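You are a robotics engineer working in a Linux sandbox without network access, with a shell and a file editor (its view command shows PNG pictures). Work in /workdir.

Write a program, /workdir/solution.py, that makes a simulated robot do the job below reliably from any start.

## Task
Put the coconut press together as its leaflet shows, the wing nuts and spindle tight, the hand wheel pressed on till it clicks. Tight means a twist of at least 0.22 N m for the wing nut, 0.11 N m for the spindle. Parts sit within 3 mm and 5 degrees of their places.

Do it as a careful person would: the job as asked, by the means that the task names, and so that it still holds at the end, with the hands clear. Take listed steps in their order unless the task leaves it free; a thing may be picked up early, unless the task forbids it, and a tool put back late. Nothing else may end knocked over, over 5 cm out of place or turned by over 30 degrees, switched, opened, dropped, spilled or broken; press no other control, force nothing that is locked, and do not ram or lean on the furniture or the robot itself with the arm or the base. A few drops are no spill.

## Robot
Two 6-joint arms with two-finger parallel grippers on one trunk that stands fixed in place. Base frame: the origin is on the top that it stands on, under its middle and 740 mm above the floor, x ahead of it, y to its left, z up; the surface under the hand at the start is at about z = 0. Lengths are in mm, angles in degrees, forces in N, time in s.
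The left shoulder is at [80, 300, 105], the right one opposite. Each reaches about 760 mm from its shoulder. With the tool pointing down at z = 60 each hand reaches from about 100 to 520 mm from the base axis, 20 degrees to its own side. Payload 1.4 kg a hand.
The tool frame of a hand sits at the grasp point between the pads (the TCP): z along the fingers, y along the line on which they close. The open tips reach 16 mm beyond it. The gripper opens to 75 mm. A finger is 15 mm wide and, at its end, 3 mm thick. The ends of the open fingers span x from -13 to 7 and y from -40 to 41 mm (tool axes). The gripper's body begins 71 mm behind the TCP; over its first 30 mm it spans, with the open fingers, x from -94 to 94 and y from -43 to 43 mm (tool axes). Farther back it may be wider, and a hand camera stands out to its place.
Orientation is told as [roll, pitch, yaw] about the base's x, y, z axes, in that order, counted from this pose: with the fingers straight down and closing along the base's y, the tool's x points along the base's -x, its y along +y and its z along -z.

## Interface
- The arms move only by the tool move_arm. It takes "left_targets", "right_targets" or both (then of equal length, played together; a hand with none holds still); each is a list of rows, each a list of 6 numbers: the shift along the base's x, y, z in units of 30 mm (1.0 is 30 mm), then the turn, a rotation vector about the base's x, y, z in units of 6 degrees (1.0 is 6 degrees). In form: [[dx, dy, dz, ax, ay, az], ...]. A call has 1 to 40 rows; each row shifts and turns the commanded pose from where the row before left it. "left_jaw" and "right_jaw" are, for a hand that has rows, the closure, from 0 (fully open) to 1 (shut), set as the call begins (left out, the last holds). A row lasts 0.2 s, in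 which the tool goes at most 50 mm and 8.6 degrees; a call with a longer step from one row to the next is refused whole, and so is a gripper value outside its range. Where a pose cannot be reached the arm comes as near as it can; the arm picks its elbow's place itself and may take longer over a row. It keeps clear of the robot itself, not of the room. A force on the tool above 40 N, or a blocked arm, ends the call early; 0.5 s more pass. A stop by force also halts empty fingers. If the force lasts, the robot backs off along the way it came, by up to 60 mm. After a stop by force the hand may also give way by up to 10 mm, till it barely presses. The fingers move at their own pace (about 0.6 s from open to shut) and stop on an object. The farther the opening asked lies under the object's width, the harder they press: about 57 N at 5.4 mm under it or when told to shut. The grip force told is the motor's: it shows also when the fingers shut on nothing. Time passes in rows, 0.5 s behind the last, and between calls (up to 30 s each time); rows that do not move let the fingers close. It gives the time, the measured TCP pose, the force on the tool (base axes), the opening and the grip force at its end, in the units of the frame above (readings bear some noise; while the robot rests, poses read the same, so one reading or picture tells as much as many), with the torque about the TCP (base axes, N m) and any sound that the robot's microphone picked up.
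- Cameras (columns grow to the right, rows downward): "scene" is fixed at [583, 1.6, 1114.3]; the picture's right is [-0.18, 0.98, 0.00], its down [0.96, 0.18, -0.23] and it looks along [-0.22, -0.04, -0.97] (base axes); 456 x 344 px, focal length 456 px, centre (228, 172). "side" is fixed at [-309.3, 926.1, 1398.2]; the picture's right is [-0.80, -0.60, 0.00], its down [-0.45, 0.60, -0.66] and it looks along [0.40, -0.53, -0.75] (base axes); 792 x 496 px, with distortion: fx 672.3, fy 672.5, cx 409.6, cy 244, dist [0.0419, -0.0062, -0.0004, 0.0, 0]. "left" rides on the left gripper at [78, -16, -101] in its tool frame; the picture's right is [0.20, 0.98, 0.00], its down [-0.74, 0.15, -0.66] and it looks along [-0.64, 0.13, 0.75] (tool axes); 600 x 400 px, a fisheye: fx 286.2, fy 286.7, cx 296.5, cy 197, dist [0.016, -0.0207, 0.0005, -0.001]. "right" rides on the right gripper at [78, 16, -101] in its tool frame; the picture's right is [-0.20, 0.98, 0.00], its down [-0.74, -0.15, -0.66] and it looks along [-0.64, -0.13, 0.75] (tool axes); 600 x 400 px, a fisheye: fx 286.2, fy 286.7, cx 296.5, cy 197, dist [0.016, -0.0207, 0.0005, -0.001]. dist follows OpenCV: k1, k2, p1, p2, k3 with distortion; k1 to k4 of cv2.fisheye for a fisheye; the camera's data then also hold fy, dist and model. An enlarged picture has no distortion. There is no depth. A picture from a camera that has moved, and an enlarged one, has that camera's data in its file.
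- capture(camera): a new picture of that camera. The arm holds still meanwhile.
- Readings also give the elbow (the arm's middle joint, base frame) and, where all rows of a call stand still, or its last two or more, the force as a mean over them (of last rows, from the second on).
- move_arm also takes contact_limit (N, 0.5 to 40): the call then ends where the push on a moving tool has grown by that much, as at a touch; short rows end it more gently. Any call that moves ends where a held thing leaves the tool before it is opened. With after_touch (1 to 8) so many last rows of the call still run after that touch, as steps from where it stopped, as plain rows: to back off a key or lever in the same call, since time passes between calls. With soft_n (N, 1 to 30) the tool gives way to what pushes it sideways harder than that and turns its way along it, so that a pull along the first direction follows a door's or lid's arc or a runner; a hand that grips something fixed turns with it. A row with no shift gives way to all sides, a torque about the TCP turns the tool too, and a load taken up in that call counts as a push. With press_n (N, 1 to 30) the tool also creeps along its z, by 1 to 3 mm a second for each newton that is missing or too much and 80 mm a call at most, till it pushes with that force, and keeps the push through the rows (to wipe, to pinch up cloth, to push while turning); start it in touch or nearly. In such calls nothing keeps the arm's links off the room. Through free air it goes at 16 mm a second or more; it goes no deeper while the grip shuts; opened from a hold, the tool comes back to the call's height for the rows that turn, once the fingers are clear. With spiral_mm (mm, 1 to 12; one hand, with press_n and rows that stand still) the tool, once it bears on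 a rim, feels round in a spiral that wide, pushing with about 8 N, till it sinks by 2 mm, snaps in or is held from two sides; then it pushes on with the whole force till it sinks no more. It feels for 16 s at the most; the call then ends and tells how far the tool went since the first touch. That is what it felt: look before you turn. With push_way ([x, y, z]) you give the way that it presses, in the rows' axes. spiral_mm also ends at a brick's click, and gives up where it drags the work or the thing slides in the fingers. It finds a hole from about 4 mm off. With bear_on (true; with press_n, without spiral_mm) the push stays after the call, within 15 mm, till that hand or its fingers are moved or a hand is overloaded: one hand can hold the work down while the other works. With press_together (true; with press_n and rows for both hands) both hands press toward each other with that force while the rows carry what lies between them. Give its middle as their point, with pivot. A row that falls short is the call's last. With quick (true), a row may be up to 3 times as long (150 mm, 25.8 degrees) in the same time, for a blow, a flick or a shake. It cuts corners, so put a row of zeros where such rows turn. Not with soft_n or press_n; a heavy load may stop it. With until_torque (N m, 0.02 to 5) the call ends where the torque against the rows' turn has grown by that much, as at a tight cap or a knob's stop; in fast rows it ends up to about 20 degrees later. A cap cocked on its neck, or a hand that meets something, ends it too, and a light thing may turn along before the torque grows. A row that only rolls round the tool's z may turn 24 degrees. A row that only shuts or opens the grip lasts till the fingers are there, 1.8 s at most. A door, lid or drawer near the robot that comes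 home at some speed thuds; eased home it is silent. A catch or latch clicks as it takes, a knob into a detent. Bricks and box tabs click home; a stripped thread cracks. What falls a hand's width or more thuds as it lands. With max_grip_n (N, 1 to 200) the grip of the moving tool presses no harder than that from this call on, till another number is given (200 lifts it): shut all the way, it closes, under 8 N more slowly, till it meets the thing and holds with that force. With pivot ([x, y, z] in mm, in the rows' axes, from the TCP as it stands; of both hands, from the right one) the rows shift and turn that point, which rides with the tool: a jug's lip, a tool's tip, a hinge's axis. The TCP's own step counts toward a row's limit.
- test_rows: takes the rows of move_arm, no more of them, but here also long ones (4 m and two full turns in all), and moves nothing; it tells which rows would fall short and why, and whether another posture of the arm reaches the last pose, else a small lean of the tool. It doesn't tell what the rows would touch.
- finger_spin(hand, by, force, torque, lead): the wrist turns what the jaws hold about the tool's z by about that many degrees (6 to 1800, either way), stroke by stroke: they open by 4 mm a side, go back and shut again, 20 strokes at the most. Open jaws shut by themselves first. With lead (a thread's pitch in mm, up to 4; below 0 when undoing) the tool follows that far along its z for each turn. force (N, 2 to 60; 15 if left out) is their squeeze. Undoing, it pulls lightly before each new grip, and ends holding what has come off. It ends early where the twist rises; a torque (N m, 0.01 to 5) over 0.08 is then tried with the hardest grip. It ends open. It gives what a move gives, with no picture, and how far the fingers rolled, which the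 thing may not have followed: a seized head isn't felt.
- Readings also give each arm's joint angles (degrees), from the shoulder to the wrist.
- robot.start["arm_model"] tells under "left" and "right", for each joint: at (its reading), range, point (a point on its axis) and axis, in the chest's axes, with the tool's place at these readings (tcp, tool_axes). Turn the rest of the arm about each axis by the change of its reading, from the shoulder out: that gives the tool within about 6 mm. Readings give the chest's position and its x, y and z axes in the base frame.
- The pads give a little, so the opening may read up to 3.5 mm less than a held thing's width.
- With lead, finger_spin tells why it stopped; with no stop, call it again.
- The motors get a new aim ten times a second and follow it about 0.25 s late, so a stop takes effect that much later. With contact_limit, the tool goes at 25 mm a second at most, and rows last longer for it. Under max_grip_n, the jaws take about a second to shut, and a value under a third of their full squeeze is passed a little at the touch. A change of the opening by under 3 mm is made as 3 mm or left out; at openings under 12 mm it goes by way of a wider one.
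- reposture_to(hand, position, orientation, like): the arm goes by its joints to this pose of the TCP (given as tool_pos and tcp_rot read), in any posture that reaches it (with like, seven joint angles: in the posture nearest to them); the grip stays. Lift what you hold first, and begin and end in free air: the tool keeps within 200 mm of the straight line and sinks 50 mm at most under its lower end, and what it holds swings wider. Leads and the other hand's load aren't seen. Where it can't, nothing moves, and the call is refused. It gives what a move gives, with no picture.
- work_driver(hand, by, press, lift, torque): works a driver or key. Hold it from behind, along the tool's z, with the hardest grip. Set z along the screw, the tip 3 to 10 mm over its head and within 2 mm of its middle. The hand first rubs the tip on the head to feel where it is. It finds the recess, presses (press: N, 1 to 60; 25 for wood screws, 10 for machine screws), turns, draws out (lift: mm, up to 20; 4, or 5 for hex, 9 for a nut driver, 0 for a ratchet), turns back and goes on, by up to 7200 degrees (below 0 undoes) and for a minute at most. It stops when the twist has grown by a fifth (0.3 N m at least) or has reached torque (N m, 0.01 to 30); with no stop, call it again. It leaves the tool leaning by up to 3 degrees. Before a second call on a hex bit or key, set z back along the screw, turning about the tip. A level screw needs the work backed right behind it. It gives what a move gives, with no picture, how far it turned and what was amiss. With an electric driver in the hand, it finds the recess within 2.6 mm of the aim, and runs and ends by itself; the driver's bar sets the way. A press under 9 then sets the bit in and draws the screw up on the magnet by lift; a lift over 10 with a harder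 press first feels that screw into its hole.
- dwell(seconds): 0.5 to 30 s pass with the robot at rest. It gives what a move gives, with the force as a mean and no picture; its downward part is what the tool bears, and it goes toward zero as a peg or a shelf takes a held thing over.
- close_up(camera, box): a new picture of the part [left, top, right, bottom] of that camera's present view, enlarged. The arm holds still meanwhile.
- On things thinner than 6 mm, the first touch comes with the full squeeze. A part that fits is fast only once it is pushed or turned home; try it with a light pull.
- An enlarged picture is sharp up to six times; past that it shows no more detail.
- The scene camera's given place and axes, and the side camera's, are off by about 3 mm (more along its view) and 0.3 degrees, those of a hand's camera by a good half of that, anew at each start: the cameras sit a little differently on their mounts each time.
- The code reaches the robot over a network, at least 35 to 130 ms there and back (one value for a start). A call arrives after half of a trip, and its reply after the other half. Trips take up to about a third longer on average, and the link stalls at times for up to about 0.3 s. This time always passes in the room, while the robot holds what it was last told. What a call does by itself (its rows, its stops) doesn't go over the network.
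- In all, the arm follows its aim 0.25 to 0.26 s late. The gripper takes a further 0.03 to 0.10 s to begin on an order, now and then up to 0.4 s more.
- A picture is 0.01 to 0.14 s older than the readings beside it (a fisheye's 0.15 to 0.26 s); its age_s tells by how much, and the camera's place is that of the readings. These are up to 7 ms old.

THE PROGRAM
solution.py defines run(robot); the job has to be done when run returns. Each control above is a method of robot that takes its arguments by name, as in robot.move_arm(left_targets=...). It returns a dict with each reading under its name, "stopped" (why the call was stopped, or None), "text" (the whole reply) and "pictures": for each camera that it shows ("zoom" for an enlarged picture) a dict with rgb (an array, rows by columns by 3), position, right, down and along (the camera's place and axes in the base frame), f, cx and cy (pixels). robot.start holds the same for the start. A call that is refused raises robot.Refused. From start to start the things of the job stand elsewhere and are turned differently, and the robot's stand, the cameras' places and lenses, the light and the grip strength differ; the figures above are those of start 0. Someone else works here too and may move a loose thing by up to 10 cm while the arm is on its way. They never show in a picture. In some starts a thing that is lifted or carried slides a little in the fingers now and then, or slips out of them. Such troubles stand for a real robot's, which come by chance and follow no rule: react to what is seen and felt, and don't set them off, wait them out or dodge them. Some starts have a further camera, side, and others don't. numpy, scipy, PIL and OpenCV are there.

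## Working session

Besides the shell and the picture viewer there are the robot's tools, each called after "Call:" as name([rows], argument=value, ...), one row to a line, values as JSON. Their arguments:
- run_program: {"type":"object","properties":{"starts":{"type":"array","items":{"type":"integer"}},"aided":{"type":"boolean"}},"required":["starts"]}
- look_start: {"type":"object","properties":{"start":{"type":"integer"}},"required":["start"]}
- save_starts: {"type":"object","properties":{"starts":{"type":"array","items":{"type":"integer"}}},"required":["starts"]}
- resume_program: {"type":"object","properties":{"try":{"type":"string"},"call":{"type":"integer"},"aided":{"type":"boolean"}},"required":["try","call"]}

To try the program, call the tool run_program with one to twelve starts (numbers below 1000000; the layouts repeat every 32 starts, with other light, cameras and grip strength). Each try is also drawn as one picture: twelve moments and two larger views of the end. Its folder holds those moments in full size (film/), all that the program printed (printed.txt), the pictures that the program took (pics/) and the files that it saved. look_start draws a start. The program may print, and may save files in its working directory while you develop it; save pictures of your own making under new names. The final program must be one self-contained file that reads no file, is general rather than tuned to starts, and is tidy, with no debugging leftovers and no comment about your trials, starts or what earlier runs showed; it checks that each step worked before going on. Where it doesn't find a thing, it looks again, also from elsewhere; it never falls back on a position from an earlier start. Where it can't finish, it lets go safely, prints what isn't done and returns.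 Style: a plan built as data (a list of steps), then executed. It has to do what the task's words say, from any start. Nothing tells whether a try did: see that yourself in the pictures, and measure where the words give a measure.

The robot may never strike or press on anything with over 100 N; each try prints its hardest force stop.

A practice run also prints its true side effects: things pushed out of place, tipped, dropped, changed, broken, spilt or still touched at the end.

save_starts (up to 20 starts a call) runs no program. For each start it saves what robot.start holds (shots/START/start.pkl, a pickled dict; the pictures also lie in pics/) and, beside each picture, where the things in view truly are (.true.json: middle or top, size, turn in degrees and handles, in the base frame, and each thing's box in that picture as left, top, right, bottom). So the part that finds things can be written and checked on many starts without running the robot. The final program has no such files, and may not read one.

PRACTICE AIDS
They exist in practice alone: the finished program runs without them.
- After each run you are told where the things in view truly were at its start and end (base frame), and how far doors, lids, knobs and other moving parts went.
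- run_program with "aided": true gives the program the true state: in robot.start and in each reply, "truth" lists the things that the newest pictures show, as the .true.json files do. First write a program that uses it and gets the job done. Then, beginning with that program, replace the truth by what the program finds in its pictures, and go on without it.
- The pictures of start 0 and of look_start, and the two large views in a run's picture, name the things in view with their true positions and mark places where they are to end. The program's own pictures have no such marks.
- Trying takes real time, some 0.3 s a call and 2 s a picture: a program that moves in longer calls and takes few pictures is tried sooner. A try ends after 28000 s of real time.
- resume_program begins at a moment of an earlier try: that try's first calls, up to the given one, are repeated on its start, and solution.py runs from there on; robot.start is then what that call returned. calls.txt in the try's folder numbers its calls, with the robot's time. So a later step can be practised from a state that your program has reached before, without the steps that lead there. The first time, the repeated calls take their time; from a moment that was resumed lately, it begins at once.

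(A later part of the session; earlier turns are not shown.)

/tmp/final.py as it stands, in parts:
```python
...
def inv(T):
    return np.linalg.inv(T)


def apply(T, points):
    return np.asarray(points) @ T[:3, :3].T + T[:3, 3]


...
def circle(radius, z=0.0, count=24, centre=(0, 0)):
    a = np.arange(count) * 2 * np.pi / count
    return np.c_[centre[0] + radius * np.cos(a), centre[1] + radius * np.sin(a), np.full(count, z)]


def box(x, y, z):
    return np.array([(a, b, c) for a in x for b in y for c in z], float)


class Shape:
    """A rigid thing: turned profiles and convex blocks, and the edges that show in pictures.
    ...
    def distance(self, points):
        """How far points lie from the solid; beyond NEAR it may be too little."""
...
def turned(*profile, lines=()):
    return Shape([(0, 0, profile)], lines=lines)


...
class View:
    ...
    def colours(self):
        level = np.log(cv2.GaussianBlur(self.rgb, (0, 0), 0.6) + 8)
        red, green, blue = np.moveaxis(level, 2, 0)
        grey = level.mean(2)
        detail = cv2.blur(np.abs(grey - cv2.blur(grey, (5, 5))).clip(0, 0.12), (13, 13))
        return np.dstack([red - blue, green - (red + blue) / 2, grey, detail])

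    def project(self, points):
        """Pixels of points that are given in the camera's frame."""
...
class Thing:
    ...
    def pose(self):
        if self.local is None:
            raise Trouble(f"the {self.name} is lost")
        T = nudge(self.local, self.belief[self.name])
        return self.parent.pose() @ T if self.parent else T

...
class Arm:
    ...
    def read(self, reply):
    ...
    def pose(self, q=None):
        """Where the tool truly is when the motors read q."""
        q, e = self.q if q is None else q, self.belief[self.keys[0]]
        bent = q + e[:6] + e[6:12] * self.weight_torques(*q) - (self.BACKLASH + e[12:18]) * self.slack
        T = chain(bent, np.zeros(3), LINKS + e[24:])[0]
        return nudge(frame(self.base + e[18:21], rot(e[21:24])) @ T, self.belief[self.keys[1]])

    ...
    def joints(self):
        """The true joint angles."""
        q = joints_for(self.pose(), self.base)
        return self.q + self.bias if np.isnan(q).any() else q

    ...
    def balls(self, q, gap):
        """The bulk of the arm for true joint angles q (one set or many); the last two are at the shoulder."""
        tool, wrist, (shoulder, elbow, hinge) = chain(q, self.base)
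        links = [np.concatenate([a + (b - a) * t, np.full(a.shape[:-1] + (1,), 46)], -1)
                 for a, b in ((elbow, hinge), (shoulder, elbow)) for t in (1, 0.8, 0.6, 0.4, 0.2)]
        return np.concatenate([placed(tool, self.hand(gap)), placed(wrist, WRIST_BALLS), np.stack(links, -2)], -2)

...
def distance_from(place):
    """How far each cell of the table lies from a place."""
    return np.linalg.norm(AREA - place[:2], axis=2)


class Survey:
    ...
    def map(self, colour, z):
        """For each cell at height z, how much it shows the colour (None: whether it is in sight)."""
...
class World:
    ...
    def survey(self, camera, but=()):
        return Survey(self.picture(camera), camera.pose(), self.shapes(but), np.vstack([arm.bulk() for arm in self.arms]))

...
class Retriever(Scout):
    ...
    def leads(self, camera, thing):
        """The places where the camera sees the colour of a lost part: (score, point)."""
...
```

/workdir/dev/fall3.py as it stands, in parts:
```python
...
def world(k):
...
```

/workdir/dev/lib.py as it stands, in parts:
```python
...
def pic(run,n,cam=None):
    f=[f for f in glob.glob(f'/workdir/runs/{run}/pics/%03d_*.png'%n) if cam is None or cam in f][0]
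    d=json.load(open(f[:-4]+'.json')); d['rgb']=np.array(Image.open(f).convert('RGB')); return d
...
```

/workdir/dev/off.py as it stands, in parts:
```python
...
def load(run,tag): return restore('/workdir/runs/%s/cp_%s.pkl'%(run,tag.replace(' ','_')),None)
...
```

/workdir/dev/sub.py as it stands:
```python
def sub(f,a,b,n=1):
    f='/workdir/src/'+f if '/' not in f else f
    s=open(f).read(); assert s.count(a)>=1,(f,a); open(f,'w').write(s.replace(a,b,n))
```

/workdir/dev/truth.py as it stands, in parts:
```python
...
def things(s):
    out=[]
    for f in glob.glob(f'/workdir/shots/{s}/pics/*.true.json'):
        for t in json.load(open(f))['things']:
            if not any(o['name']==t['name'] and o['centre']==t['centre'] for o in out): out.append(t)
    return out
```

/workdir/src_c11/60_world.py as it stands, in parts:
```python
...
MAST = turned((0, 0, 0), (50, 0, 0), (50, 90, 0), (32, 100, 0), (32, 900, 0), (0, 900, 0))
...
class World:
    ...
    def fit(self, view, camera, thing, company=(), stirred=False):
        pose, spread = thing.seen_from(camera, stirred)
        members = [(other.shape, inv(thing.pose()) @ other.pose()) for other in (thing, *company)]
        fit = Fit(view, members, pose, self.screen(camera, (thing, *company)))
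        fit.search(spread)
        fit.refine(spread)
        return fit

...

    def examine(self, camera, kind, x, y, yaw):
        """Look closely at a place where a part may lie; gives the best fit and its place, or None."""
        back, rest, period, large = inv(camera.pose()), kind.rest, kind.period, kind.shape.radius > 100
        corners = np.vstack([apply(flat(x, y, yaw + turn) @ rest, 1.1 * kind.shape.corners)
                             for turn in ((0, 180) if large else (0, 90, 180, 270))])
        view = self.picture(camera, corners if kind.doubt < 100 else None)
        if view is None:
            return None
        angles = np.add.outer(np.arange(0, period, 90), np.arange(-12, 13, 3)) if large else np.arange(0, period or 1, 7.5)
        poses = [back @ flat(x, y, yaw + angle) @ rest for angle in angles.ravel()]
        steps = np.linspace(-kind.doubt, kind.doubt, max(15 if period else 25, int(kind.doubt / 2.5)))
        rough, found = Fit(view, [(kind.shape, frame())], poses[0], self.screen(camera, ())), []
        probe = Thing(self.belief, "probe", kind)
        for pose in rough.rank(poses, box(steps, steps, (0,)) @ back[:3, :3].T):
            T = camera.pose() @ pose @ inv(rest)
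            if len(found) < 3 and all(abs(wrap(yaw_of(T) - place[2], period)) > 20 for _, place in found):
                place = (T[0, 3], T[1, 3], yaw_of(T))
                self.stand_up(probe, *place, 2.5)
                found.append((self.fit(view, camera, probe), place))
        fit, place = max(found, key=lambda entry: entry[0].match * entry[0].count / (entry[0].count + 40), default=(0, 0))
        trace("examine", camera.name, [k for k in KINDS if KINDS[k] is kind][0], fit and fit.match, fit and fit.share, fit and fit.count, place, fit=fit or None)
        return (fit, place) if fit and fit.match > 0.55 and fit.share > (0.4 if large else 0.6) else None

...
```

```bash
cd /workdir && ls runs/034_start118/pics | awk -F_ '$1>=862 && $1<=880' | head -20; ls runs/034_start118/pics | sed -n '1,6p'; cat > /tmp/b.py <<'E'
exec(open('/workdir/dev/off.py').read())
import glob
w=load('034_start118','second nut'); M=pickle.load(open('/workdir/runs/034_start118/moves.pkl','rb')); a=w.arms[1]
for n,name,k,r in M:
    if n==869:
        a.read(r); print(a.joints(), a.bias); b=a.balls(a.joints(),40); sh,T=w.world.fixtures[2]
        d=sh.distance(apply(inv(T),b[:,:3]))-b[:,3]
        for i in range(-14,0): print(b[i].round(), round(d[i]))
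print(w.world.robot, [ (c.name,c.pose()[:3,3].round()) for c in w.world.fixed])
E
python3 /tmp/b.py; grep -h -o -E "the (left|right) [a-z ]+ leant on [^\\]{0,40}" runs/03*/moves.pkl | sort | uniq -c | sort -rn | head
```

```text
863_zoom.json
863_zoom.png
868_zoom.json
868_zoom.png
873_zoom.json
873_zoom.png
879_zoom.json
879_zoom.png
000_left.json
000_left.png
000_right.json
000_right.png
000_scene.json
000_scene.png
[118.38  -8.71 119.47  80.42  13.8  -28.14] [-0.2  -0.15  0.33  2.29  0.32 -2.14]
[-62. -75. 260.  38.] 27
[-76. -48. 249.  38.] 20
[-68. -64. 298.  34.] 27
[-50. -98. 335.  42.] 36
[-50. -98. 335.  46.] 32
[ -26. -142.  342.   46.] 46
[  -2. -186.  348.   46.] 90
[  22. -230.  354.   46.] 134
[  46. -274.  360.   46.] 178
[  69. -318.  366.   46.] 223
[  66. -311.  314.   46.] 215
[  62. -304.  262.   46.] 208
[  58. -297.  210.   46.] 201
[  54. -290.  157.   46.] 194
None [('scene', array([-196., -181., 1556.])), ('side', array([-237., -854., 1322.]))]grep: runs/031_start66/moves.pkl: binary file matches
grep: runs/034_start118/moves.pkl: binary file matches
```

```bash
cd /workdir && cat > /tmp/b.py <<'E'
exec(open('/workdir/dev/off.py').read())
import glob,json
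for f in sorted(glob.glob('/workdir/runs/03*/moves.pkl')):
    for n,name,k,r in pickle.load(open(f,'rb')):
        for l in r.get('text','').split('\n'):
            if 'leant' in l or 'touch' in l or 'struck' in l: print(f.split('/')[3],n,l,r['left_tool_pos'],r['right_tool_pos'])
w=load('034_start118','second nut'); ims=[]
for c in w.world.fixed:
    im=cv2.imread('/workdir/runs/034_start118/pics/000_%s.png'%c.name); k=900/im.shape[0]; im=cv2.resize(im,None,fx=k,fy=k,interpolation=cv2.INTER_CUBIC); lens=w.world.lenses[c.name]
    for z in range(0,900,100):
        uv=lens.project(apply(inv(c.pose()),circle(32,z,24)))*k; cv2.polylines(im,[uv.astype(np.int32)],True,(0,0,255),1)
    ims.append(im)
cv2.imwrite('/tmp/m.png',np.hstack(ims))
E
python3 /tmp/b.py
```

```text
031_start66 1310 the right forearm leant on something, up to 12 N [69.9, -235.5, 321.2] [35.0, -78.1, 548.4]
031_start66 1311 the right forearm leant on something, up to 13 N [62.3, -239.5, 322.4] [35.8, -78.5, 549.1]
034_start118 869 the right forearm leant on something, up to 12 N [280.8, 512.7, 427.3] [28.8, -138.1, 117.8]
034_start118 871 the right forearm leant on something, up to 4 N [281.7, 511.8, 446.2] [28.9, -138.1, 117.8]
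```

View /tmp/m.png

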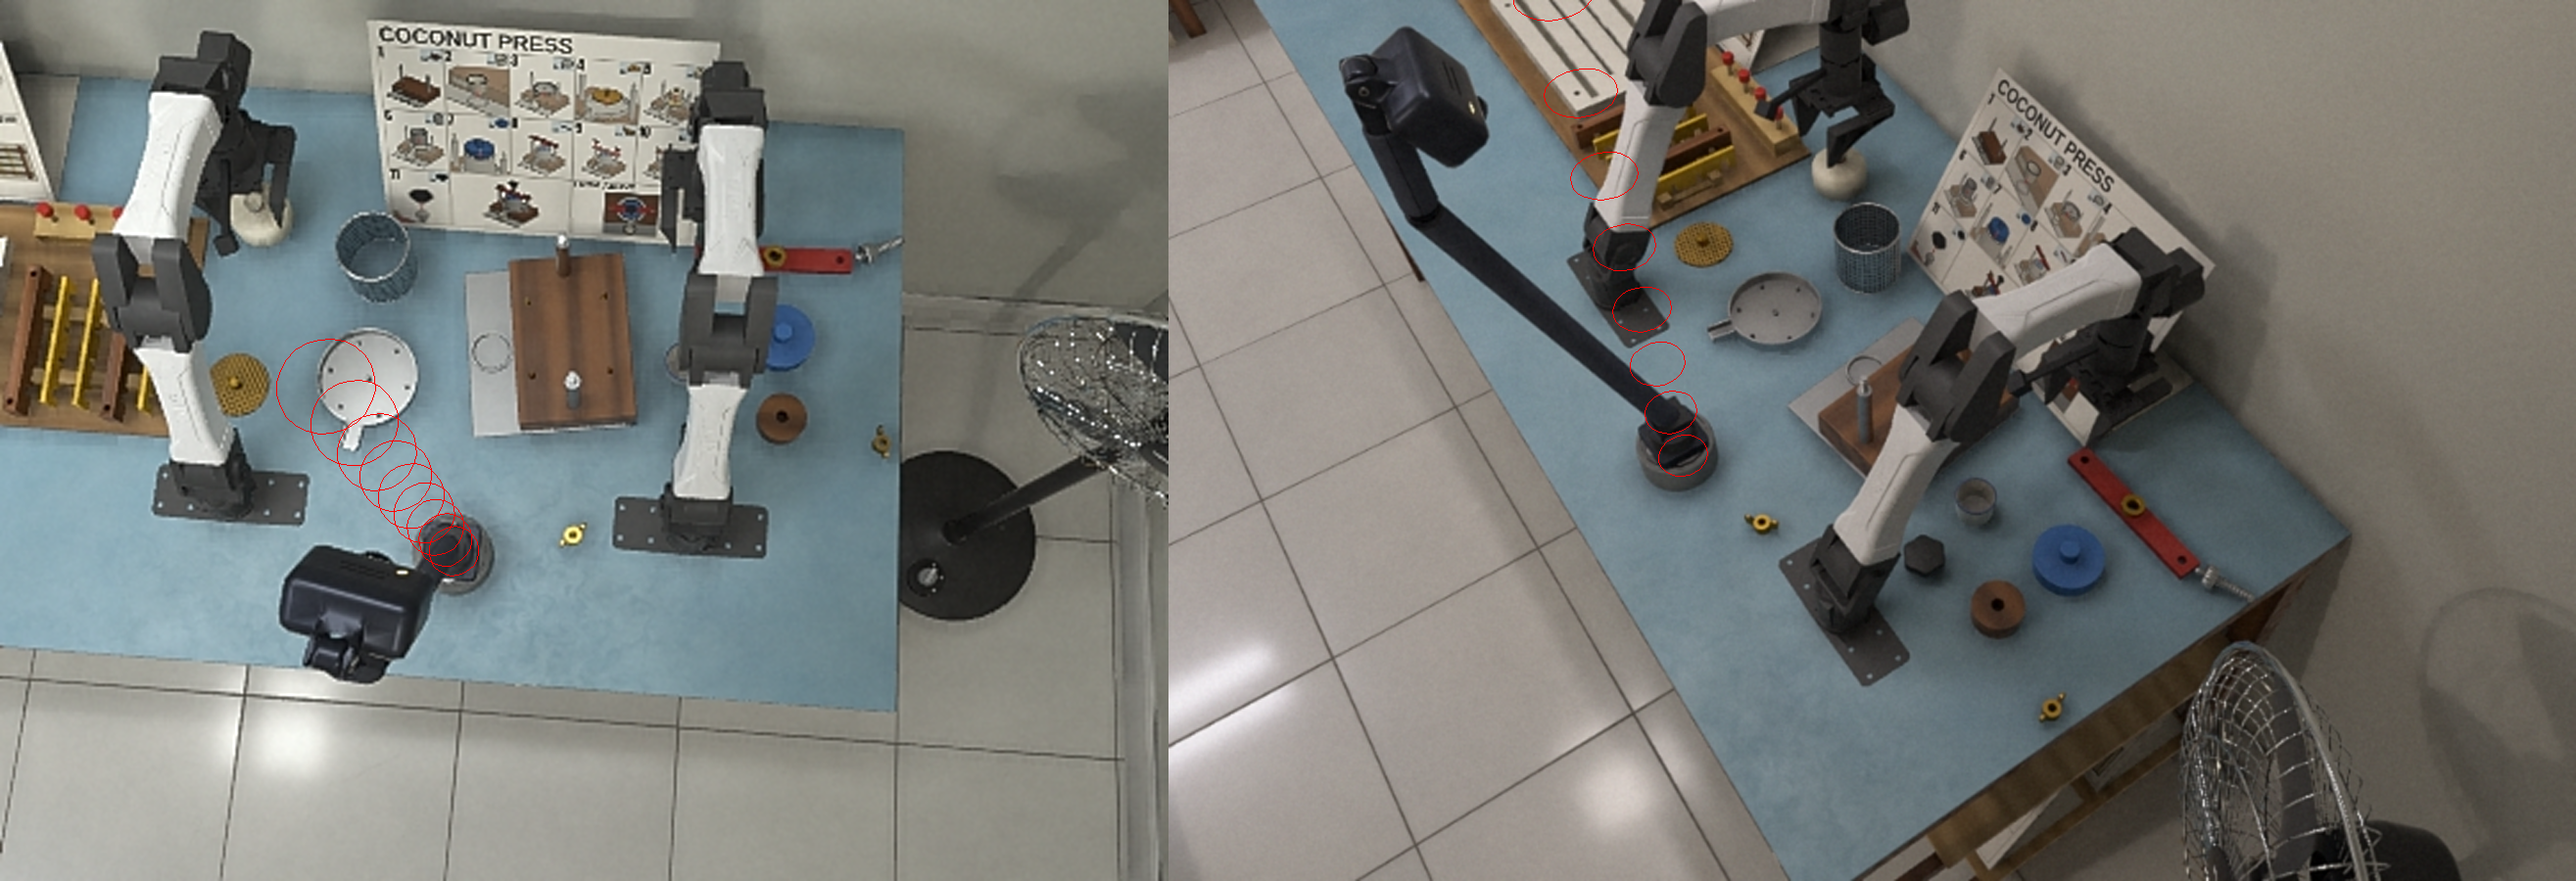

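```bash
cd /workdir && cat > /tmp/b.py <<'E'
exec(open('/workdir/dev/off.py').read())
w=load('034_start118','second nut'); c=w.world.fixed[1]; lens=w.world.lenses[c.name]; T=c.pose()
h=cv2.imread('/workdir/runs/034_start118/pics/000_side.png').shape[0]; k=900/h; s=2630/2576; off=cv2.imread('/workdir/runs/034_start118/pics/000_scene.png').shape; off=off[1]*900/off[0]
g=np.stack(np.meshgrid(np.arange(-500,200,1.),[0],np.arange(0,1100,1.)),-1).reshape(-1,3); uv=lens.project(apply(inv(T),g))
for nm,p in dict(foot=(1680,440),low=(1650,405),mid=(1535,305),knee=(1421,210),top=(1375,125),hinge=(1360,80),head=(1425,95),headlow=(1465,160),headfront=(1487,115)).items():
    q=(np.array(p)*s-[off,0])/k; print(nm,g[np.linalg.norm(uv-q,axis=1).argmin()])
E
python3 /tmp/b.py; grep -n "MAST" src/* dev/*.py | cut -c1-150; sed -n '/^class Shape/,/^def /p' src/10_geometry.py; grep -n -A8 '^def turned\|^def box\|^def circle' src/*.py
```

```text
foot [ 1.  0. 37.]
low [-23.   0. 134.]
mid [-106.    0.  378.]
knee [-166.    0.  549.]
top [-170.    0.  648.]
hinge [-166.    0.  691.]
head [-125.    0.  657.]
headlow [-115.    0.  581.]
headfront [-84.   0. 616.]
src/60_world.py:7:MAST = turned((0, 0, 0), (50, 0, 0), (50, 90, 0), (32, 100, 0), (32, 900, 0), (0, 900, 0))
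src/60_world.py:111:        self.fixtures = [(ARM_FOOT, flat(*arm.base[:2])) for arm in self.arms] + [(MAST, flat(0, 0))]
dev/fall2.py:3:FIX=[(ARM_FOOT,flat(60,300)),(ARM_FOOT,flat(60,-300)),(MAST,flat(0,0))]
dev/harness.py:58:    d.update({('m', 0): ARM_FOOT, ('m', 1): MAST}); return d
dev/peaks.py:2:FIX=[(ARM_FOOT,flat(60,300)),(ARM_FOOT,flat(60,-300)),(MAST,flat(0,0))]
class Shape:
    """A rigid thing: turned profiles and convex blocks, and the edges that show in pictures.

    A profile is (x, y, [(r, z, sharp), ...]), listed outward, upward and then inward.
    Lines are chains of points along sharp edges. Bends are chains with the normals of the
    faces beside them; like a profile's corners that are not sharp, they show only as silhouettes.
    """
    STEP, NEAR = 1.0, 64.0

    def __init__(self, lathes=(), blocks=(), lines=(), bends=()):
        self.lathes, self.blocks = lathes, [np.array(b, float) for b in blocks]
        self.planes = [np.unique(ConvexHull(b).equations.round(5), axis=0) for b in self.blocks]
        self.cones = np.array([(x, y, *a[:2], *b[:2]) for x, y, profile in lathes
                               for a, b in zip(profile, profile[1:])], float).reshape(-1, 6)
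        chains = [(line, 0, 0) for line in lines] + list(bends)
        for x, y, profile in lathes:
            ways = np.diff(np.array(profile, float)[:, :2], axis=0)
            for k, (r, z, sharp) in enumerate(profile):
                out = circle(1, 0, max(12, int(2 * np.pi * r / self.STEP)))
                out = np.vstack([out, out[:1]])
                if sharp:
                    chains.append((r * out + (x, y, z), 0, 0))
                elif 0 < k < len(ways) and np.linalg.det(ways[k - 1:k + 1]) > 0:
                    chains.append((r * out + (x, y, z), *(dz * out - dr * Z for dr, dz in ways[k - 1:k + 1])))
        rows = np.vstack([np.zeros((0, 13))] + [self._sample(k, *chain) for k, chain in enumerate(chains)])
        self.points, self.ways, self.before, self.after = np.split(rows[:, :12], 4, axis=1)
        self.edge, self.chains = rows[:, 12].astype(int), len(chains)
        self.pieces = self.blocks + [np.vstack([circle(r, z, 16, (x, y)) for r, z, _ in profile])
                                     for x, y, profile in lathes]
        corners = np.vstack(self.pieces)
        self.corners = corners[ConvexHull(corners).vertices]
        self.low, self.high = corners.min(0), corners.max(0)
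        self.centre = (self.low + self.high) / 2
        self.radius = np.linalg.norm(corners - self.centre, axis=1).max()

    def _sample(self, number, chain, before, after):
        """Evenly spaced points of a chain, each with its direction, the normals and the chain's number."""
        chain = np.array(chain, float)
        steps = np.diff(chain, axis=0)
        run = np.r_[0, np.cumsum(np.linalg.norm(steps, axis=1))]
        count = max(1, round(run[-1] / self.STEP))
        at = np.interp((np.arange(count) + 0.5) / count * run[-1], run, np.arange(len(chain)))
        k = at.astype(int)
        return np.c_[chain[k] + (at - k)[:, None] * steps[k], unit(steps[k]), (before + 0 * chain)[k],
                     (after + 0 * chain)[k], np.full(count, number)]

    def skin(self):
        """Points spread over the surface."""
        rims = [circle(r, z, int(r / 2) + 4, (x, y)) for x, y, r0, z0, r1, z1 in self.cones
                for r, z in np.linspace((r0, z0), (r1, z1), int(np.hypot(r1 - r0, z1 - z0) / 14) + 2)]
        skin = np.vstack([self.corners, self.points[::6]] + rims)
        return skin[np.unique(np.round(skin / 7), axis=0, return_index=True)[1]]

    def sections(self):
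        return [self._section(profile) for _, _, profile in self.lathes]

    def _section(self, profile):
        """Distances from a profile, on a grid of half millimetres."""
        points = np.array(profile, float)[:, :2]
        if points[-1, 0] == 0:
            points = np.vstack([points, (0, points[0, 1])])
        low = np.array([0, points[:, 1].min() - self.NEAR])
        solid = np.zeros((2 * (points.max(0) + self.NEAR - low)).astype(int)[::-1] + 1, np.uint8)
        cv2.fillPoly(solid, [np.round(2 * (points - low)).astype(np.int32)], 1)
        return low[1], ndimage.distance_transform_edt(solid == 0).T / 2

    def distance(self, points):
        """How far points lie from the solid; beyond NEAR it may be too little."""
        far = np.linalg.norm(points - points.clip(self.low, self.high), axis=1)
        near = far < self.NEAR
        p = points[near]
        found = [(p @ planes[:, :3].T + planes[:, 3]).max(1) for planes in self.planes]
        for (x, y, _), (floor, grid) in zip(self.lathes, self.sections):
            r, z = np.hypot(p[:, 0] - x, p[:, 1] - y), p[:, 2] - floor
            found.append(grid[(2 * r + 0.5).astype(int).clip(0, grid.shape[0] - 1),
                              (2 * z + 0.5).astype(int).clip(0, grid.shape[1] - 1)])
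        far[near] = np.maximum(far[near], np.min(found, axis=0))
        return far

    def outline(self, eye):
        """Points, directions and edge numbers of the edges and silhouettes for this eye point."""
        sight = eye - self.points
        shown = (self.before * sight).sum(1) * (self.after * sight).sum(1) <= 0
        rows = [np.c_[self.points[shown], self.ways[shown], np.zeros((shown.sum(), 6)), self.edge[shown]]]
        for k, (x, y, r0, z0, r1, z1) in enumerate(self.cones):
            if z1 - z0 < 1.5:
                continue
            c = (r0 + (r1 - r0) / (z1 - z0) * (eye[2] - z0)) / (np.hypot(eye[0] - x, eye[1] - y) + 1e-9)
            for side in (0, 1) if abs(c) < 0.98 else ():
                a = np.arctan2(eye[1] - y, eye[0] - x) + (2 * side - 1) * np.arccos(c)
                ends = [(x + r * np.cos(a), y + r * np.sin(a), z) for r, z in ((r0, z0), (r1, z1))]
                rows.append(self._sample(self.chains + 2 * k + side, ends, 0, 0))
        rows = np.vstack(rows)
        return rows[:, :3], rows[:, 3:6], rows[:, 12].astype(int)

    def hides(self, points, eye, start=1.2):
        """Which points does this solid hide from the eye?"""
        way = eye - points
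        length = np.linalg.norm(way, axis=1)
        way = way / length[:, None]
        hidden = np.zeros(len(points), bool)
        near = np.linalg.norm(np.cross(self.centre - points, way), axis=1) < self.radius + 1
        if not near.any():
            return hidden
        p, w, length = points[near], way[near], length[near, None]
        hit = np.zeros(len(p), bool)
        with np.errstate(all="ignore"):
            for planes in self.planes:
                height, rate = p @ planes[:, :3].T + planes[:, 3] + 0.15, w @ planes[:, :3].T
                t = -height / rate
                enter = np.where(rate < 0, t, start).max(1).clip(start)
                hit |= enter < np.where(rate >= 0, t, length).min(1)
            if len(self.cones):
                x, y, r0, z0, r1, z1 = self.cones.T
                z1 = np.where(z1 == z0, z0 + 0.02, z1)
                slope = (r1 - r0) / (z1 - z0)
                px, py = p[:, :1] - x, p[:, 1:2] - y
                r, dr = r0 - 0.15 * np.sign(z1 - z0) + slope * (p[:, 2:] - z0), slope * w[:, 2:]
                a = w[:, :1] ** 2 + w[:, 1:2] ** 2 - dr ** 2
                b = px * w[:, :1] + py * w[:, 1:2] - r * dr
                root = np.sqrt(b * b - a * (px ** 2 + py ** 2 - r ** 2))
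                for t in ((-b - root) / a, (-b + root) / a):
                    share = (p[:, 2:] + t * w[:, 2:] - z0) / (z1 - z0)
                    hit |= ((t > start) & (t < length) & (share >= 0) & (share <= 1)).any(1)
        hidden[near] = hit
        return hidden
src/10_geometry.py:83:def circle(radius, z=0.0, count=24, centre=(0, 0)):
src/10_geometry.py-84-    a = np.arange(count) * 2 * np.pi / count
src/10_geometry.py-85-    return np.c_[centre[0] + radius * np.cos(a), centre[1] + radius * np.sin(a), np.full(count, z)]
src/10_geometry.py-86-
src/10_geometry.py-87-
src/10_geometry.py:88:def box(x, y, z):
src/10_geometry.py-89-    return np.array([(a, b, c) for a in x for b in y for c in z], float)
src/10_geometry.py-90-
src/10_geometry.py-91-
src/10_geometry.py-92-class Shape:
src/10_geometry.py-93-    """A rigid thing: turned profiles and convex blocks, and the edges that show in pictures.
src/10_geometry.py-94-
src/10_geometry.py-95-    A profile is (x, y, [(r, z, sharp), ...]), listed outward, upward and then inward.
src/10_geometry.py-96-    Lines are chains of points along sharp edges. Bends are chains with the normals of the
--
src/20_parts.py:11:def turned(*profile, lines=()):
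src/20_parts.py-12-    return Shape([(0, 0, profile)], lines=lines)
src/20_parts.py-13-
src/20_parts.py-14-
src/20_parts.py-15-def beneath(radius, x=0.0):
src/20_parts.py-16-    """The edge of a hole or a hub in a part's underside."""
src/20_parts.py-17-    return loop(circle(radius, centre=(x, 0)))
src/20_parts.py-18-
src/20_parts.py-19-
```

```bash
cd /workdir && python3 - <<'E'
exec(open('dev/sub.py').read())
sub('60_world.py','''MAST = turned((0, 0, 0), (50, 0, 0), (50, 90, 0), (32, 100, 0), (32, 900, 0), (0, 900, 0))''',
'''MAST = Shape([(0, 0, [(0, 0, 0), (50, 0, 0), (50, 90, 0), (32, 100, 0), (32, 140, 0), (0, 140, 0)])],
             [np.vstack([box((-32, 32), (-30, 30), (60,)), box((-202, -138), (-30, 30), (560,))]),
              box((-205, -70), (-70, 70), (555, 730))])''')
sub('60_world.py','def examine(self, camera, kind, x, y, yaw):','def examine(self, camera, kind, x, y, yaw, again=True):')
sub('60_world.py','''        return (fit, place) if fit and fit.match > 0.55''','''        if again and fit and 0.45 < fit.match < 0.8 and np.hypot(place[0] - x, place[1] - y) > 0.6 * kind.doubt:
            return self.examine(camera, kind, *place, False)
        return (fit, place) if fit and fit.match > 0.55''')
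E
cat > /tmp/b.py <<'E'
exec(open('/workdir/dev/off.py').read())
ims=[]
for run,cam in (('034_start118','side'),('034_start130','scene'),('034_start102','scene'),('034_start139','side'),('034_start100','side'),('034_start131','scene')):
  w=load(run,'begun')
  for c in w.world.fixed:
    if c.name!=cam: continue
    im=cv2.imread('/workdir/runs/%s/pics/000_%s.png'%(run,c.name)); k=440/im.shape[0]; im=cv2.resize(im,None,fx=k,fy=k,interpolation=cv2.INTER_CUBIC); lens=w.world.lenses[c.name]
    for p in MAST.pieces:
        uv=lens.project(apply(inv(c.pose()),p))*k; cv2.polylines(im,[cv2.convexHull(uv.astype(np.int32))],True,(0,0,255),1)
    ims.append(cv2.copyMakeBorder(im,0,0,0,800,0)[:,:720])
ims+=[ims[0]*0]*(6-len(ims)); cv2.imwrite('/tmp/m.png',np.vstack([np.hstack(ims[:3]),np.hstack(ims[3:])]))
for run,nn in (('034_start118',869),('031_start66',1310)):
  w=load(run,'begun'); a=w.arms[1]
  for n,name,k,r in pickle.load(open('/workdir/runs/%s/moves.pkl'%run,'rb')):
    if n==nn: a.read(r); b=a.balls(a.joints(),40); d=MAST.distance(b[:,:3])-b[:,3]; print(run,d.min(),b[d.argmin()])
E
python3 /tmp/b.py
```

```text
034_start118 -18.380034278592298 [-76.43 -49.62 251.05  38.  ]
031_start66 35.01531670597382 [ -99.33 -122.39  499.98   20.  ]
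```

View /tmp/m.png

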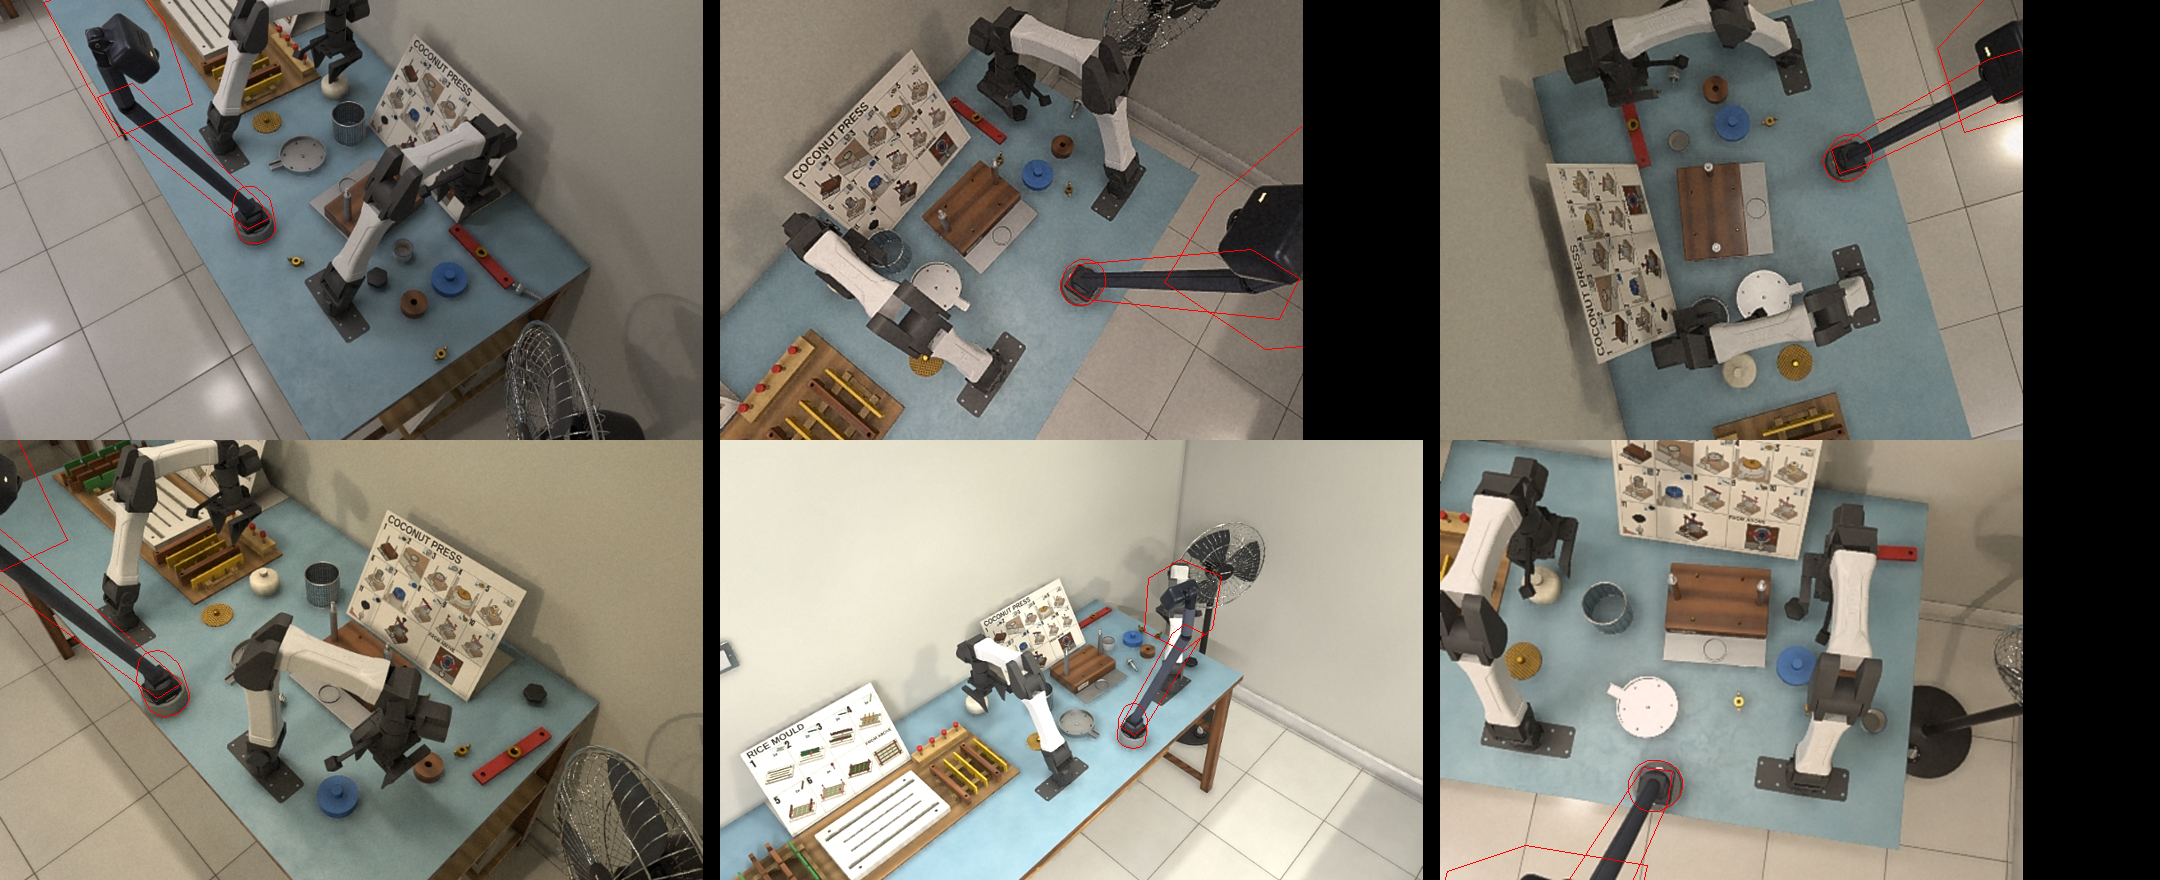

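```bash
cd /workdir && python3 - <<'E'
exec(open('dev/sub.py').read())
sub('60_world.py','(32, 140, 0), (0, 140, 0)','(32, 250, 0), (0, 250, 0)')
E
ls runs/034_start139/pics | grep -E 'scene|side' | grep png | tr '\n' ' '; grep -n 'def __init__' -A22 src/30_view.py | head -40; cat dev/lib.py | head -40
```

```text
000_scene.png 000_side.png 003_scene.png 005_scene.png 010_scene.png 030_side.png 1002_scene.png 1010_scene.png 1011_side.png 1012_scene.png 1014_side.png 1024_scene.png 1026_side.png 1036_scene.png 1038_side.png 1067_scene.png 1068_side.png 1069_scene.png 1071_side.png 1082_scene.png 1084_side.png 1098_scene.png 1100_side.png 1110_scene.png 1112_side.png 1122_scene.png 1124_side.png 1144_scene.png 1146_side.png 1156_scene.png 1158_side.png 1168_scene.png 1170_side.png 1184_scene.png 1186_side.png 1197_scene.png 1199_side.png 1209_scene.png 1211_side.png 1224_scene.png 1225_side.png 1226_scene.png 1228_side.png 1238_scene.png 1240_side.png 1250_scene.png 1252_side.png 1277_scene.png 1279_side.png 1295_scene.png 1296_side.png 1297_scene.png 1299_side.png 1310_scene.png 1312_side.png 1326_scene.png 1328_side.png 1338_scene.png 1340_side.png 1350_scene.png 1352_side.png 1376_scene.png 1378_side.png 1388_scene.png 1390_side.png 1400_scene.png 1402_side.png 1414_scene.png 1415_side.png 1421_scene.png 1423_side.png 1443_scene.png 1445_side.png 1458_scene.png 1459_side.png 1462_scene.png 1463_side.png 1464_scene.png 1466_side.png 1476_scene.png 1478_side.png 1488_scene.png 1490_side.png 1502_scene.png 1503_side.png 1504_scene.png 1506_side.png 1517_scene.png 1519_side.png 1531_scene.png 1532_side.png 1535_scene.png 1536_side.png 1548_scene.png 1549_side.png 1550_scene.png 1552_side.png 1562_scene.png 1564_side.png 1574_scene.png 1576_side.png 1605_scene.png 1606_side.png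 1607_scene.png 1609_side.png 1620_scene.png 1622_side.png 1642_scene.png 1644_side.png 1654_scene.png 1656_side.png 1670_scene.png 1672_side.png 1719_scene.png 1720_side.png 1722_scene.png 1723_side.png 1724_scene.png 1726_side.png 1736_scene.png 1738_side.png 1748_scene.png 1750_side.png 1778_scene.png 1780_side.png 1790_scene.png 1792_side.png 1802_scene.png 1804_side.png 1816_scene.png 1817_side.png 1818_scene.png 1820_side.png 1831_scene.png 1833_side.png 1847_scene.png 1849_side.png 1863_scene.png 1865_side.png 1872_scene.png 1874_side.png 1889_scene.png 1891_side.png 1901_scene.png 1903_side.png 1913_scene.png 1915_side.png 1932_scene.png 1933_side.png 1956_scene.png 1957_side.png 285_scene.png 294_scene.png 295_side.png 296_scene.png 298_side.png 396_scene.png 414_scene.png 415_side.png 416_scene.png 418_side.png 428_scene.png 430_side.png 440_scene.png 442_side.png 456_scene.png 458_side.png 468_scene.png 470_side.png 480_scene.png 482_side.png 496_scene.png 498_side.png 508_scene.png 510_side.png 524_scene.png 526_side.png 544_scene.png 545_side.png 546_scene.png 548_side.png 559_scene.png 561_side.png 582_scene.png 584_side.png 761_scene.png 762_side.png 763_scene.png 765_side.png 11:    def __init__(self, picture):
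12-        self.f = np.array([picture["f"], picture.get("fy", picture["f"])])
13-        self.centre = np.array([picture["cx"], picture["cy"]]) - 0.5
14-        self.dist, self.fisheye = picture.get("dist"), picture.get("model") == "fisheye"
15-        u, _, v = np.linalg.svd(np.c_[picture["right"], picture["down"], picture["along"]])
16-        self.pose = frame(picture["position"], u @ v)
17-        self._develop(picture["rgb"].astype(np.float32))
18-
19-    def _develop(self, rgb):
20-        self.rgb, self.size = rgb, np.array(rgb.shape[1::-1])
21-        level = np.log(rgb * np.float32(110 / max(np.percentile(rgb[::4, ::4], 75), 20)) + 22)
22-        grey = level.mean(2)
23-        tone = np.dstack([grey, 1.2 * (level[..., 0] - level[..., 2]), 1.6 * (level[..., 1] - grey)])
24-        self.tone = cv2.GaussianBlur(tone, (0, 0), 0.7)
25-        self._strength, self._halved = None, None
26-
27-    def halved(self, times=1):
28-        """The same view with half as many pixels each way."""
29-        if times <= 0 or self.size.min() < 80:
30-            return self
31-        if self._halved is None:
32-            small = self._halved = copy.copy(self)
33-            small.f, small.centre = self.f / 2, self.centre / 2
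--
133:    def __init__(self, shapes, balls):
134-        self.shapes, self.balls = [(shape, inv(pose)) for shape, pose in shapes], balls
135-
136-    def hides(self, points):
137-        length = np.linalg.norm(points, axis=1, keepdims=True)
138-        centres, radii = self.balls[:, :3], self.balls[:, 3]
139-        along = ((points / length) @ centres.T).clip(0, length)
140-        square = (centres ** 2).sum(1) - 2 * along * ((points / length) @ centres.T) + along ** 2
141-        hidden = (square < radii ** 2).any(1)
142-        for shape, back in self.shapes:
143-            hidden[~hidden] = shape.hides(apply(back, points[~hidden]), back[:3, 3])
144-        return hidden
145-
146-
147-class Fit:
148-    """Shapes that belong together, laid on the edges of a picture.
import sys,pickle,glob,time; sys.path.insert(0,'/workdir/dev')
for f in sorted(glob.glob('/workdir/src/*.py')): exec(compile(open(f).read(),f,'exec'))
import truth
from mont import mont
np.set_printoptions(precision=2,suppress=True,linewidth=220)
NM={'press stand':'stand','drip pan':'pan','sieve disc':'sieve','pulp bag':'bag','press cylinder':'cylinder','piston':'piston','enamel beaker':'beaker','spindle block':'block','wing nut':'nut','crossbar':'crossbar','hand wheel':'wheel','spindle':'spindle','press leaflet':'leaflet'}
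def truepose(t):
    if t['name']=='press leaflet': return flat(*t['centre'][:2],t['yaw']+90)
    return flat(*t['centre'][:2],t['yaw'])@frame((0,{'press stand':26.3,'drip pan':16}.get(t['name'],0),0))
def trace(*a,**k): pass
class Fake:
    Refused=Exception
    def __init__(s,start): s.start=start
    def capture(s,camera): return {'pictures':{camera:s.start['pictures'][camera]}}
def start(s): return pickle.load(open(f'/workdir/shots/{s}/start.pkl','rb'))
import json
from PIL import Image
def pic(run,n,cam=None):
    f=[f for f in glob.glob(f'/workdir/runs/{run}/pics/%03d_*.png'%n) if cam is None or cam in f][0]
    d=json.load(open(f[:-4]+'.json')); d['rgb']=np.array(Image.open(f).convert('RGB')); return d
def over(fit,scale=2,spacing=5,box=None):
    im=fit.view.rgb.clip(0,255).astype(np.uint8); im=cv2.resize(im,None,fx=scale,fy=scale,interpolation=cv2.INTER_CUBIC)
    for u,v in (fit.view.project(fit.visible(fit.view,fit.pose,spacing)[0])+.5)*scale-.5: cv2.circle(im,(int(u*16),int(v*16)),14,(255,0,0),-1,cv2.LINE_AA,4)
    return im if box is None else im[int(box[1]*scale):int(box[3]*scale),int(box[0]*scale):int(box[2]*scale)]
def mock(s,cls=None):
    w=(cls or Job)(Fake(start(s))); W=w.world; nuts=['first nut','second nut']
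    for t in truth.things(s):
        if t['name'] in NM:
            n=NM[t['name']]; n=nuts.pop(0) if n=='nut' else n
            T=truepose(t); W.stand_up(W[n],T[0,3],T[1,3],yaw_of(T),1)
    if not W["leaflet"].known: W.stand_up(W["leaflet"],644,W["stand"].pose()[1,3]+20,0,1)
    for a,turn in zip(w.arms,(45,0)): a.q=REST+turn*np.eye(6)[0]; a.calibrated=True
    return w
```

```bash
cd /workdir && cat > /tmp/b.py <<'E'
exec(open('/workdir/dev/off.py').read())
run='034_start139'; w=load(run,'end'); W=w.world; th=W['second nut']; th.local=None; th.last=np.array([427.78,-222.74,233.88])
class R:
    def capture(s,camera): return {'pictures':{camera:pic(run,{'scene':1224,'side':1225}[camera],camera)}}
W.robot=R(); ims=[]
for c in W.fixed:
    print(c.name,[(round(s,2),p.round()) for s,p in w.leads(c,th)])
    s=W.survey(c,[o for o in W.things.values() if o.known and o.name!='leaflet' and o.kind.colours[0][0]!='brass']); m=s.map('brass',16.0)
    i=np.unravel_index(distance_from(np.array([522,-209])).argmin(),m.shape); print(m[i[0]-5:i[0]+6,i[1]-5:i[1]+6].round(1), W.top[i], W['leaflet'].pose()[:3,3], s.map(None,16.0)[i])
    im=s.view.rgb.clip(0,255).astype(np.uint8)[...,::-1].copy(); im[s.open==0]//=2; ims.append(cv2.resize(im,None,fx=700/im.shape[0],fy=700/im.shape[0]))
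cv2.imwrite('/tmp/m.png',np.hstack(ims)); print([ (np.min(c[0].corners,0),np.max(c[0].corners,0)) for c in W.clutter])
E
python3 /tmp/b.py; grep -n -A8 'def make_leaflet' src/20_parts.py
```

```text
scene [(np.float32(0.12), array([503., 237.,  63.])), (np.float32(0.1), array([275., 327.,  94.])), (np.float32(0.1), array([381., 330.,  94.]))]
[[0. 0. 0. 0. 0. 0. 0. 0. 0. 0. 0.]
 [0. 0. 0. 0. 0. 0. 0. 0. 0. 0. 0.]
 [0. 0. 0. 0. 0. 0. 0. 0. 0. 0. 0.]
 [0. 0. 0. 0. 0. 0. 0. 0. 0. 0. 0.]
 [0. 0. 0. 0. 0. 0. 0. 0. 0. 0. 0.]
 [0. 0. 0. 0. 0. 0. 0. 0. 0. 0. 0.]
 [0. 0. 0. 0. 0. 0. 0. 0. 0. 0. 0.]
 [0. 0. 0. 0. 0. 0. 0. 0. 0. 0. 0.]
 [0. 0. 0. 0. 0. 0. 0. 0. 0. 0. 0.]
 [0. 0. 0. 0. 0. 0. 0. 0. 0. 0. 0.]
 [0. 0. 0. 0. 0. 0. 0. 0. 0. 0. 0.]] 1 [ 603.14 -289.16    0.23] 0.0
side [(np.float32(0.12), array([491., 233.,  47.])), (np.float32(0.11), array([358., 231.,  39.])), (np.float32(0.11), array([285., 229.,  43.]))]
[[0. 0. 0. 0. 0. 0. 0. 0. 0. 0. 0.]
 [0. 0. 0. 0. 0. 0. 0. 0. 0. 0. 0.]
 [0. 0. 0. 0. 0. 0. 0. 0. 0. 0. 0.]
 [0. 0. 0. 0. 0. 0. 0. 0. 0. 0. 0.]
 [0. 0. 0. 0. 0. 0. 0. 0. 0. 0. 0.]
 [0. 0. 0. 0. 0. 0. 0. 0. 0. 0. 0.]
 [0. 0. 0. 0. 0. 0. 0. 0. 0. 0. 0.]
 [0. 0. 0. 0. 0. 0. 0. 0. 0. 0. 0.]
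 [0. 0. 0. 0. 0. 0. 0. 0. 0. 0. 0.]
 [0. 0. 0. 0. 0. 0. 0. 0. 0. 0. 0.]
 [0. 0. 0. 0. 0. 0. 0. 0. 0. 0. 0.]] 1 [ 603.14 -289.16    0.23] 0.0
[(array([224., 232.,   0.]), array([572., 644.,  90.]))]
98:def make_leaflet():
99-    """A board that leans back along x."""
100-    face = [(-96, -210, 3), (-96, 210, 3), (56, 210, 263), (56, -210, 263)]
101-    return Shape([], [face + [(x, y, z) for x, z in ((96, 0), (62, 260)) for y in (-210, 210)]], [loop(face)])
102-
103-
104-class Kind:
105-    """What a part looks like and how it may lie.
106-
```

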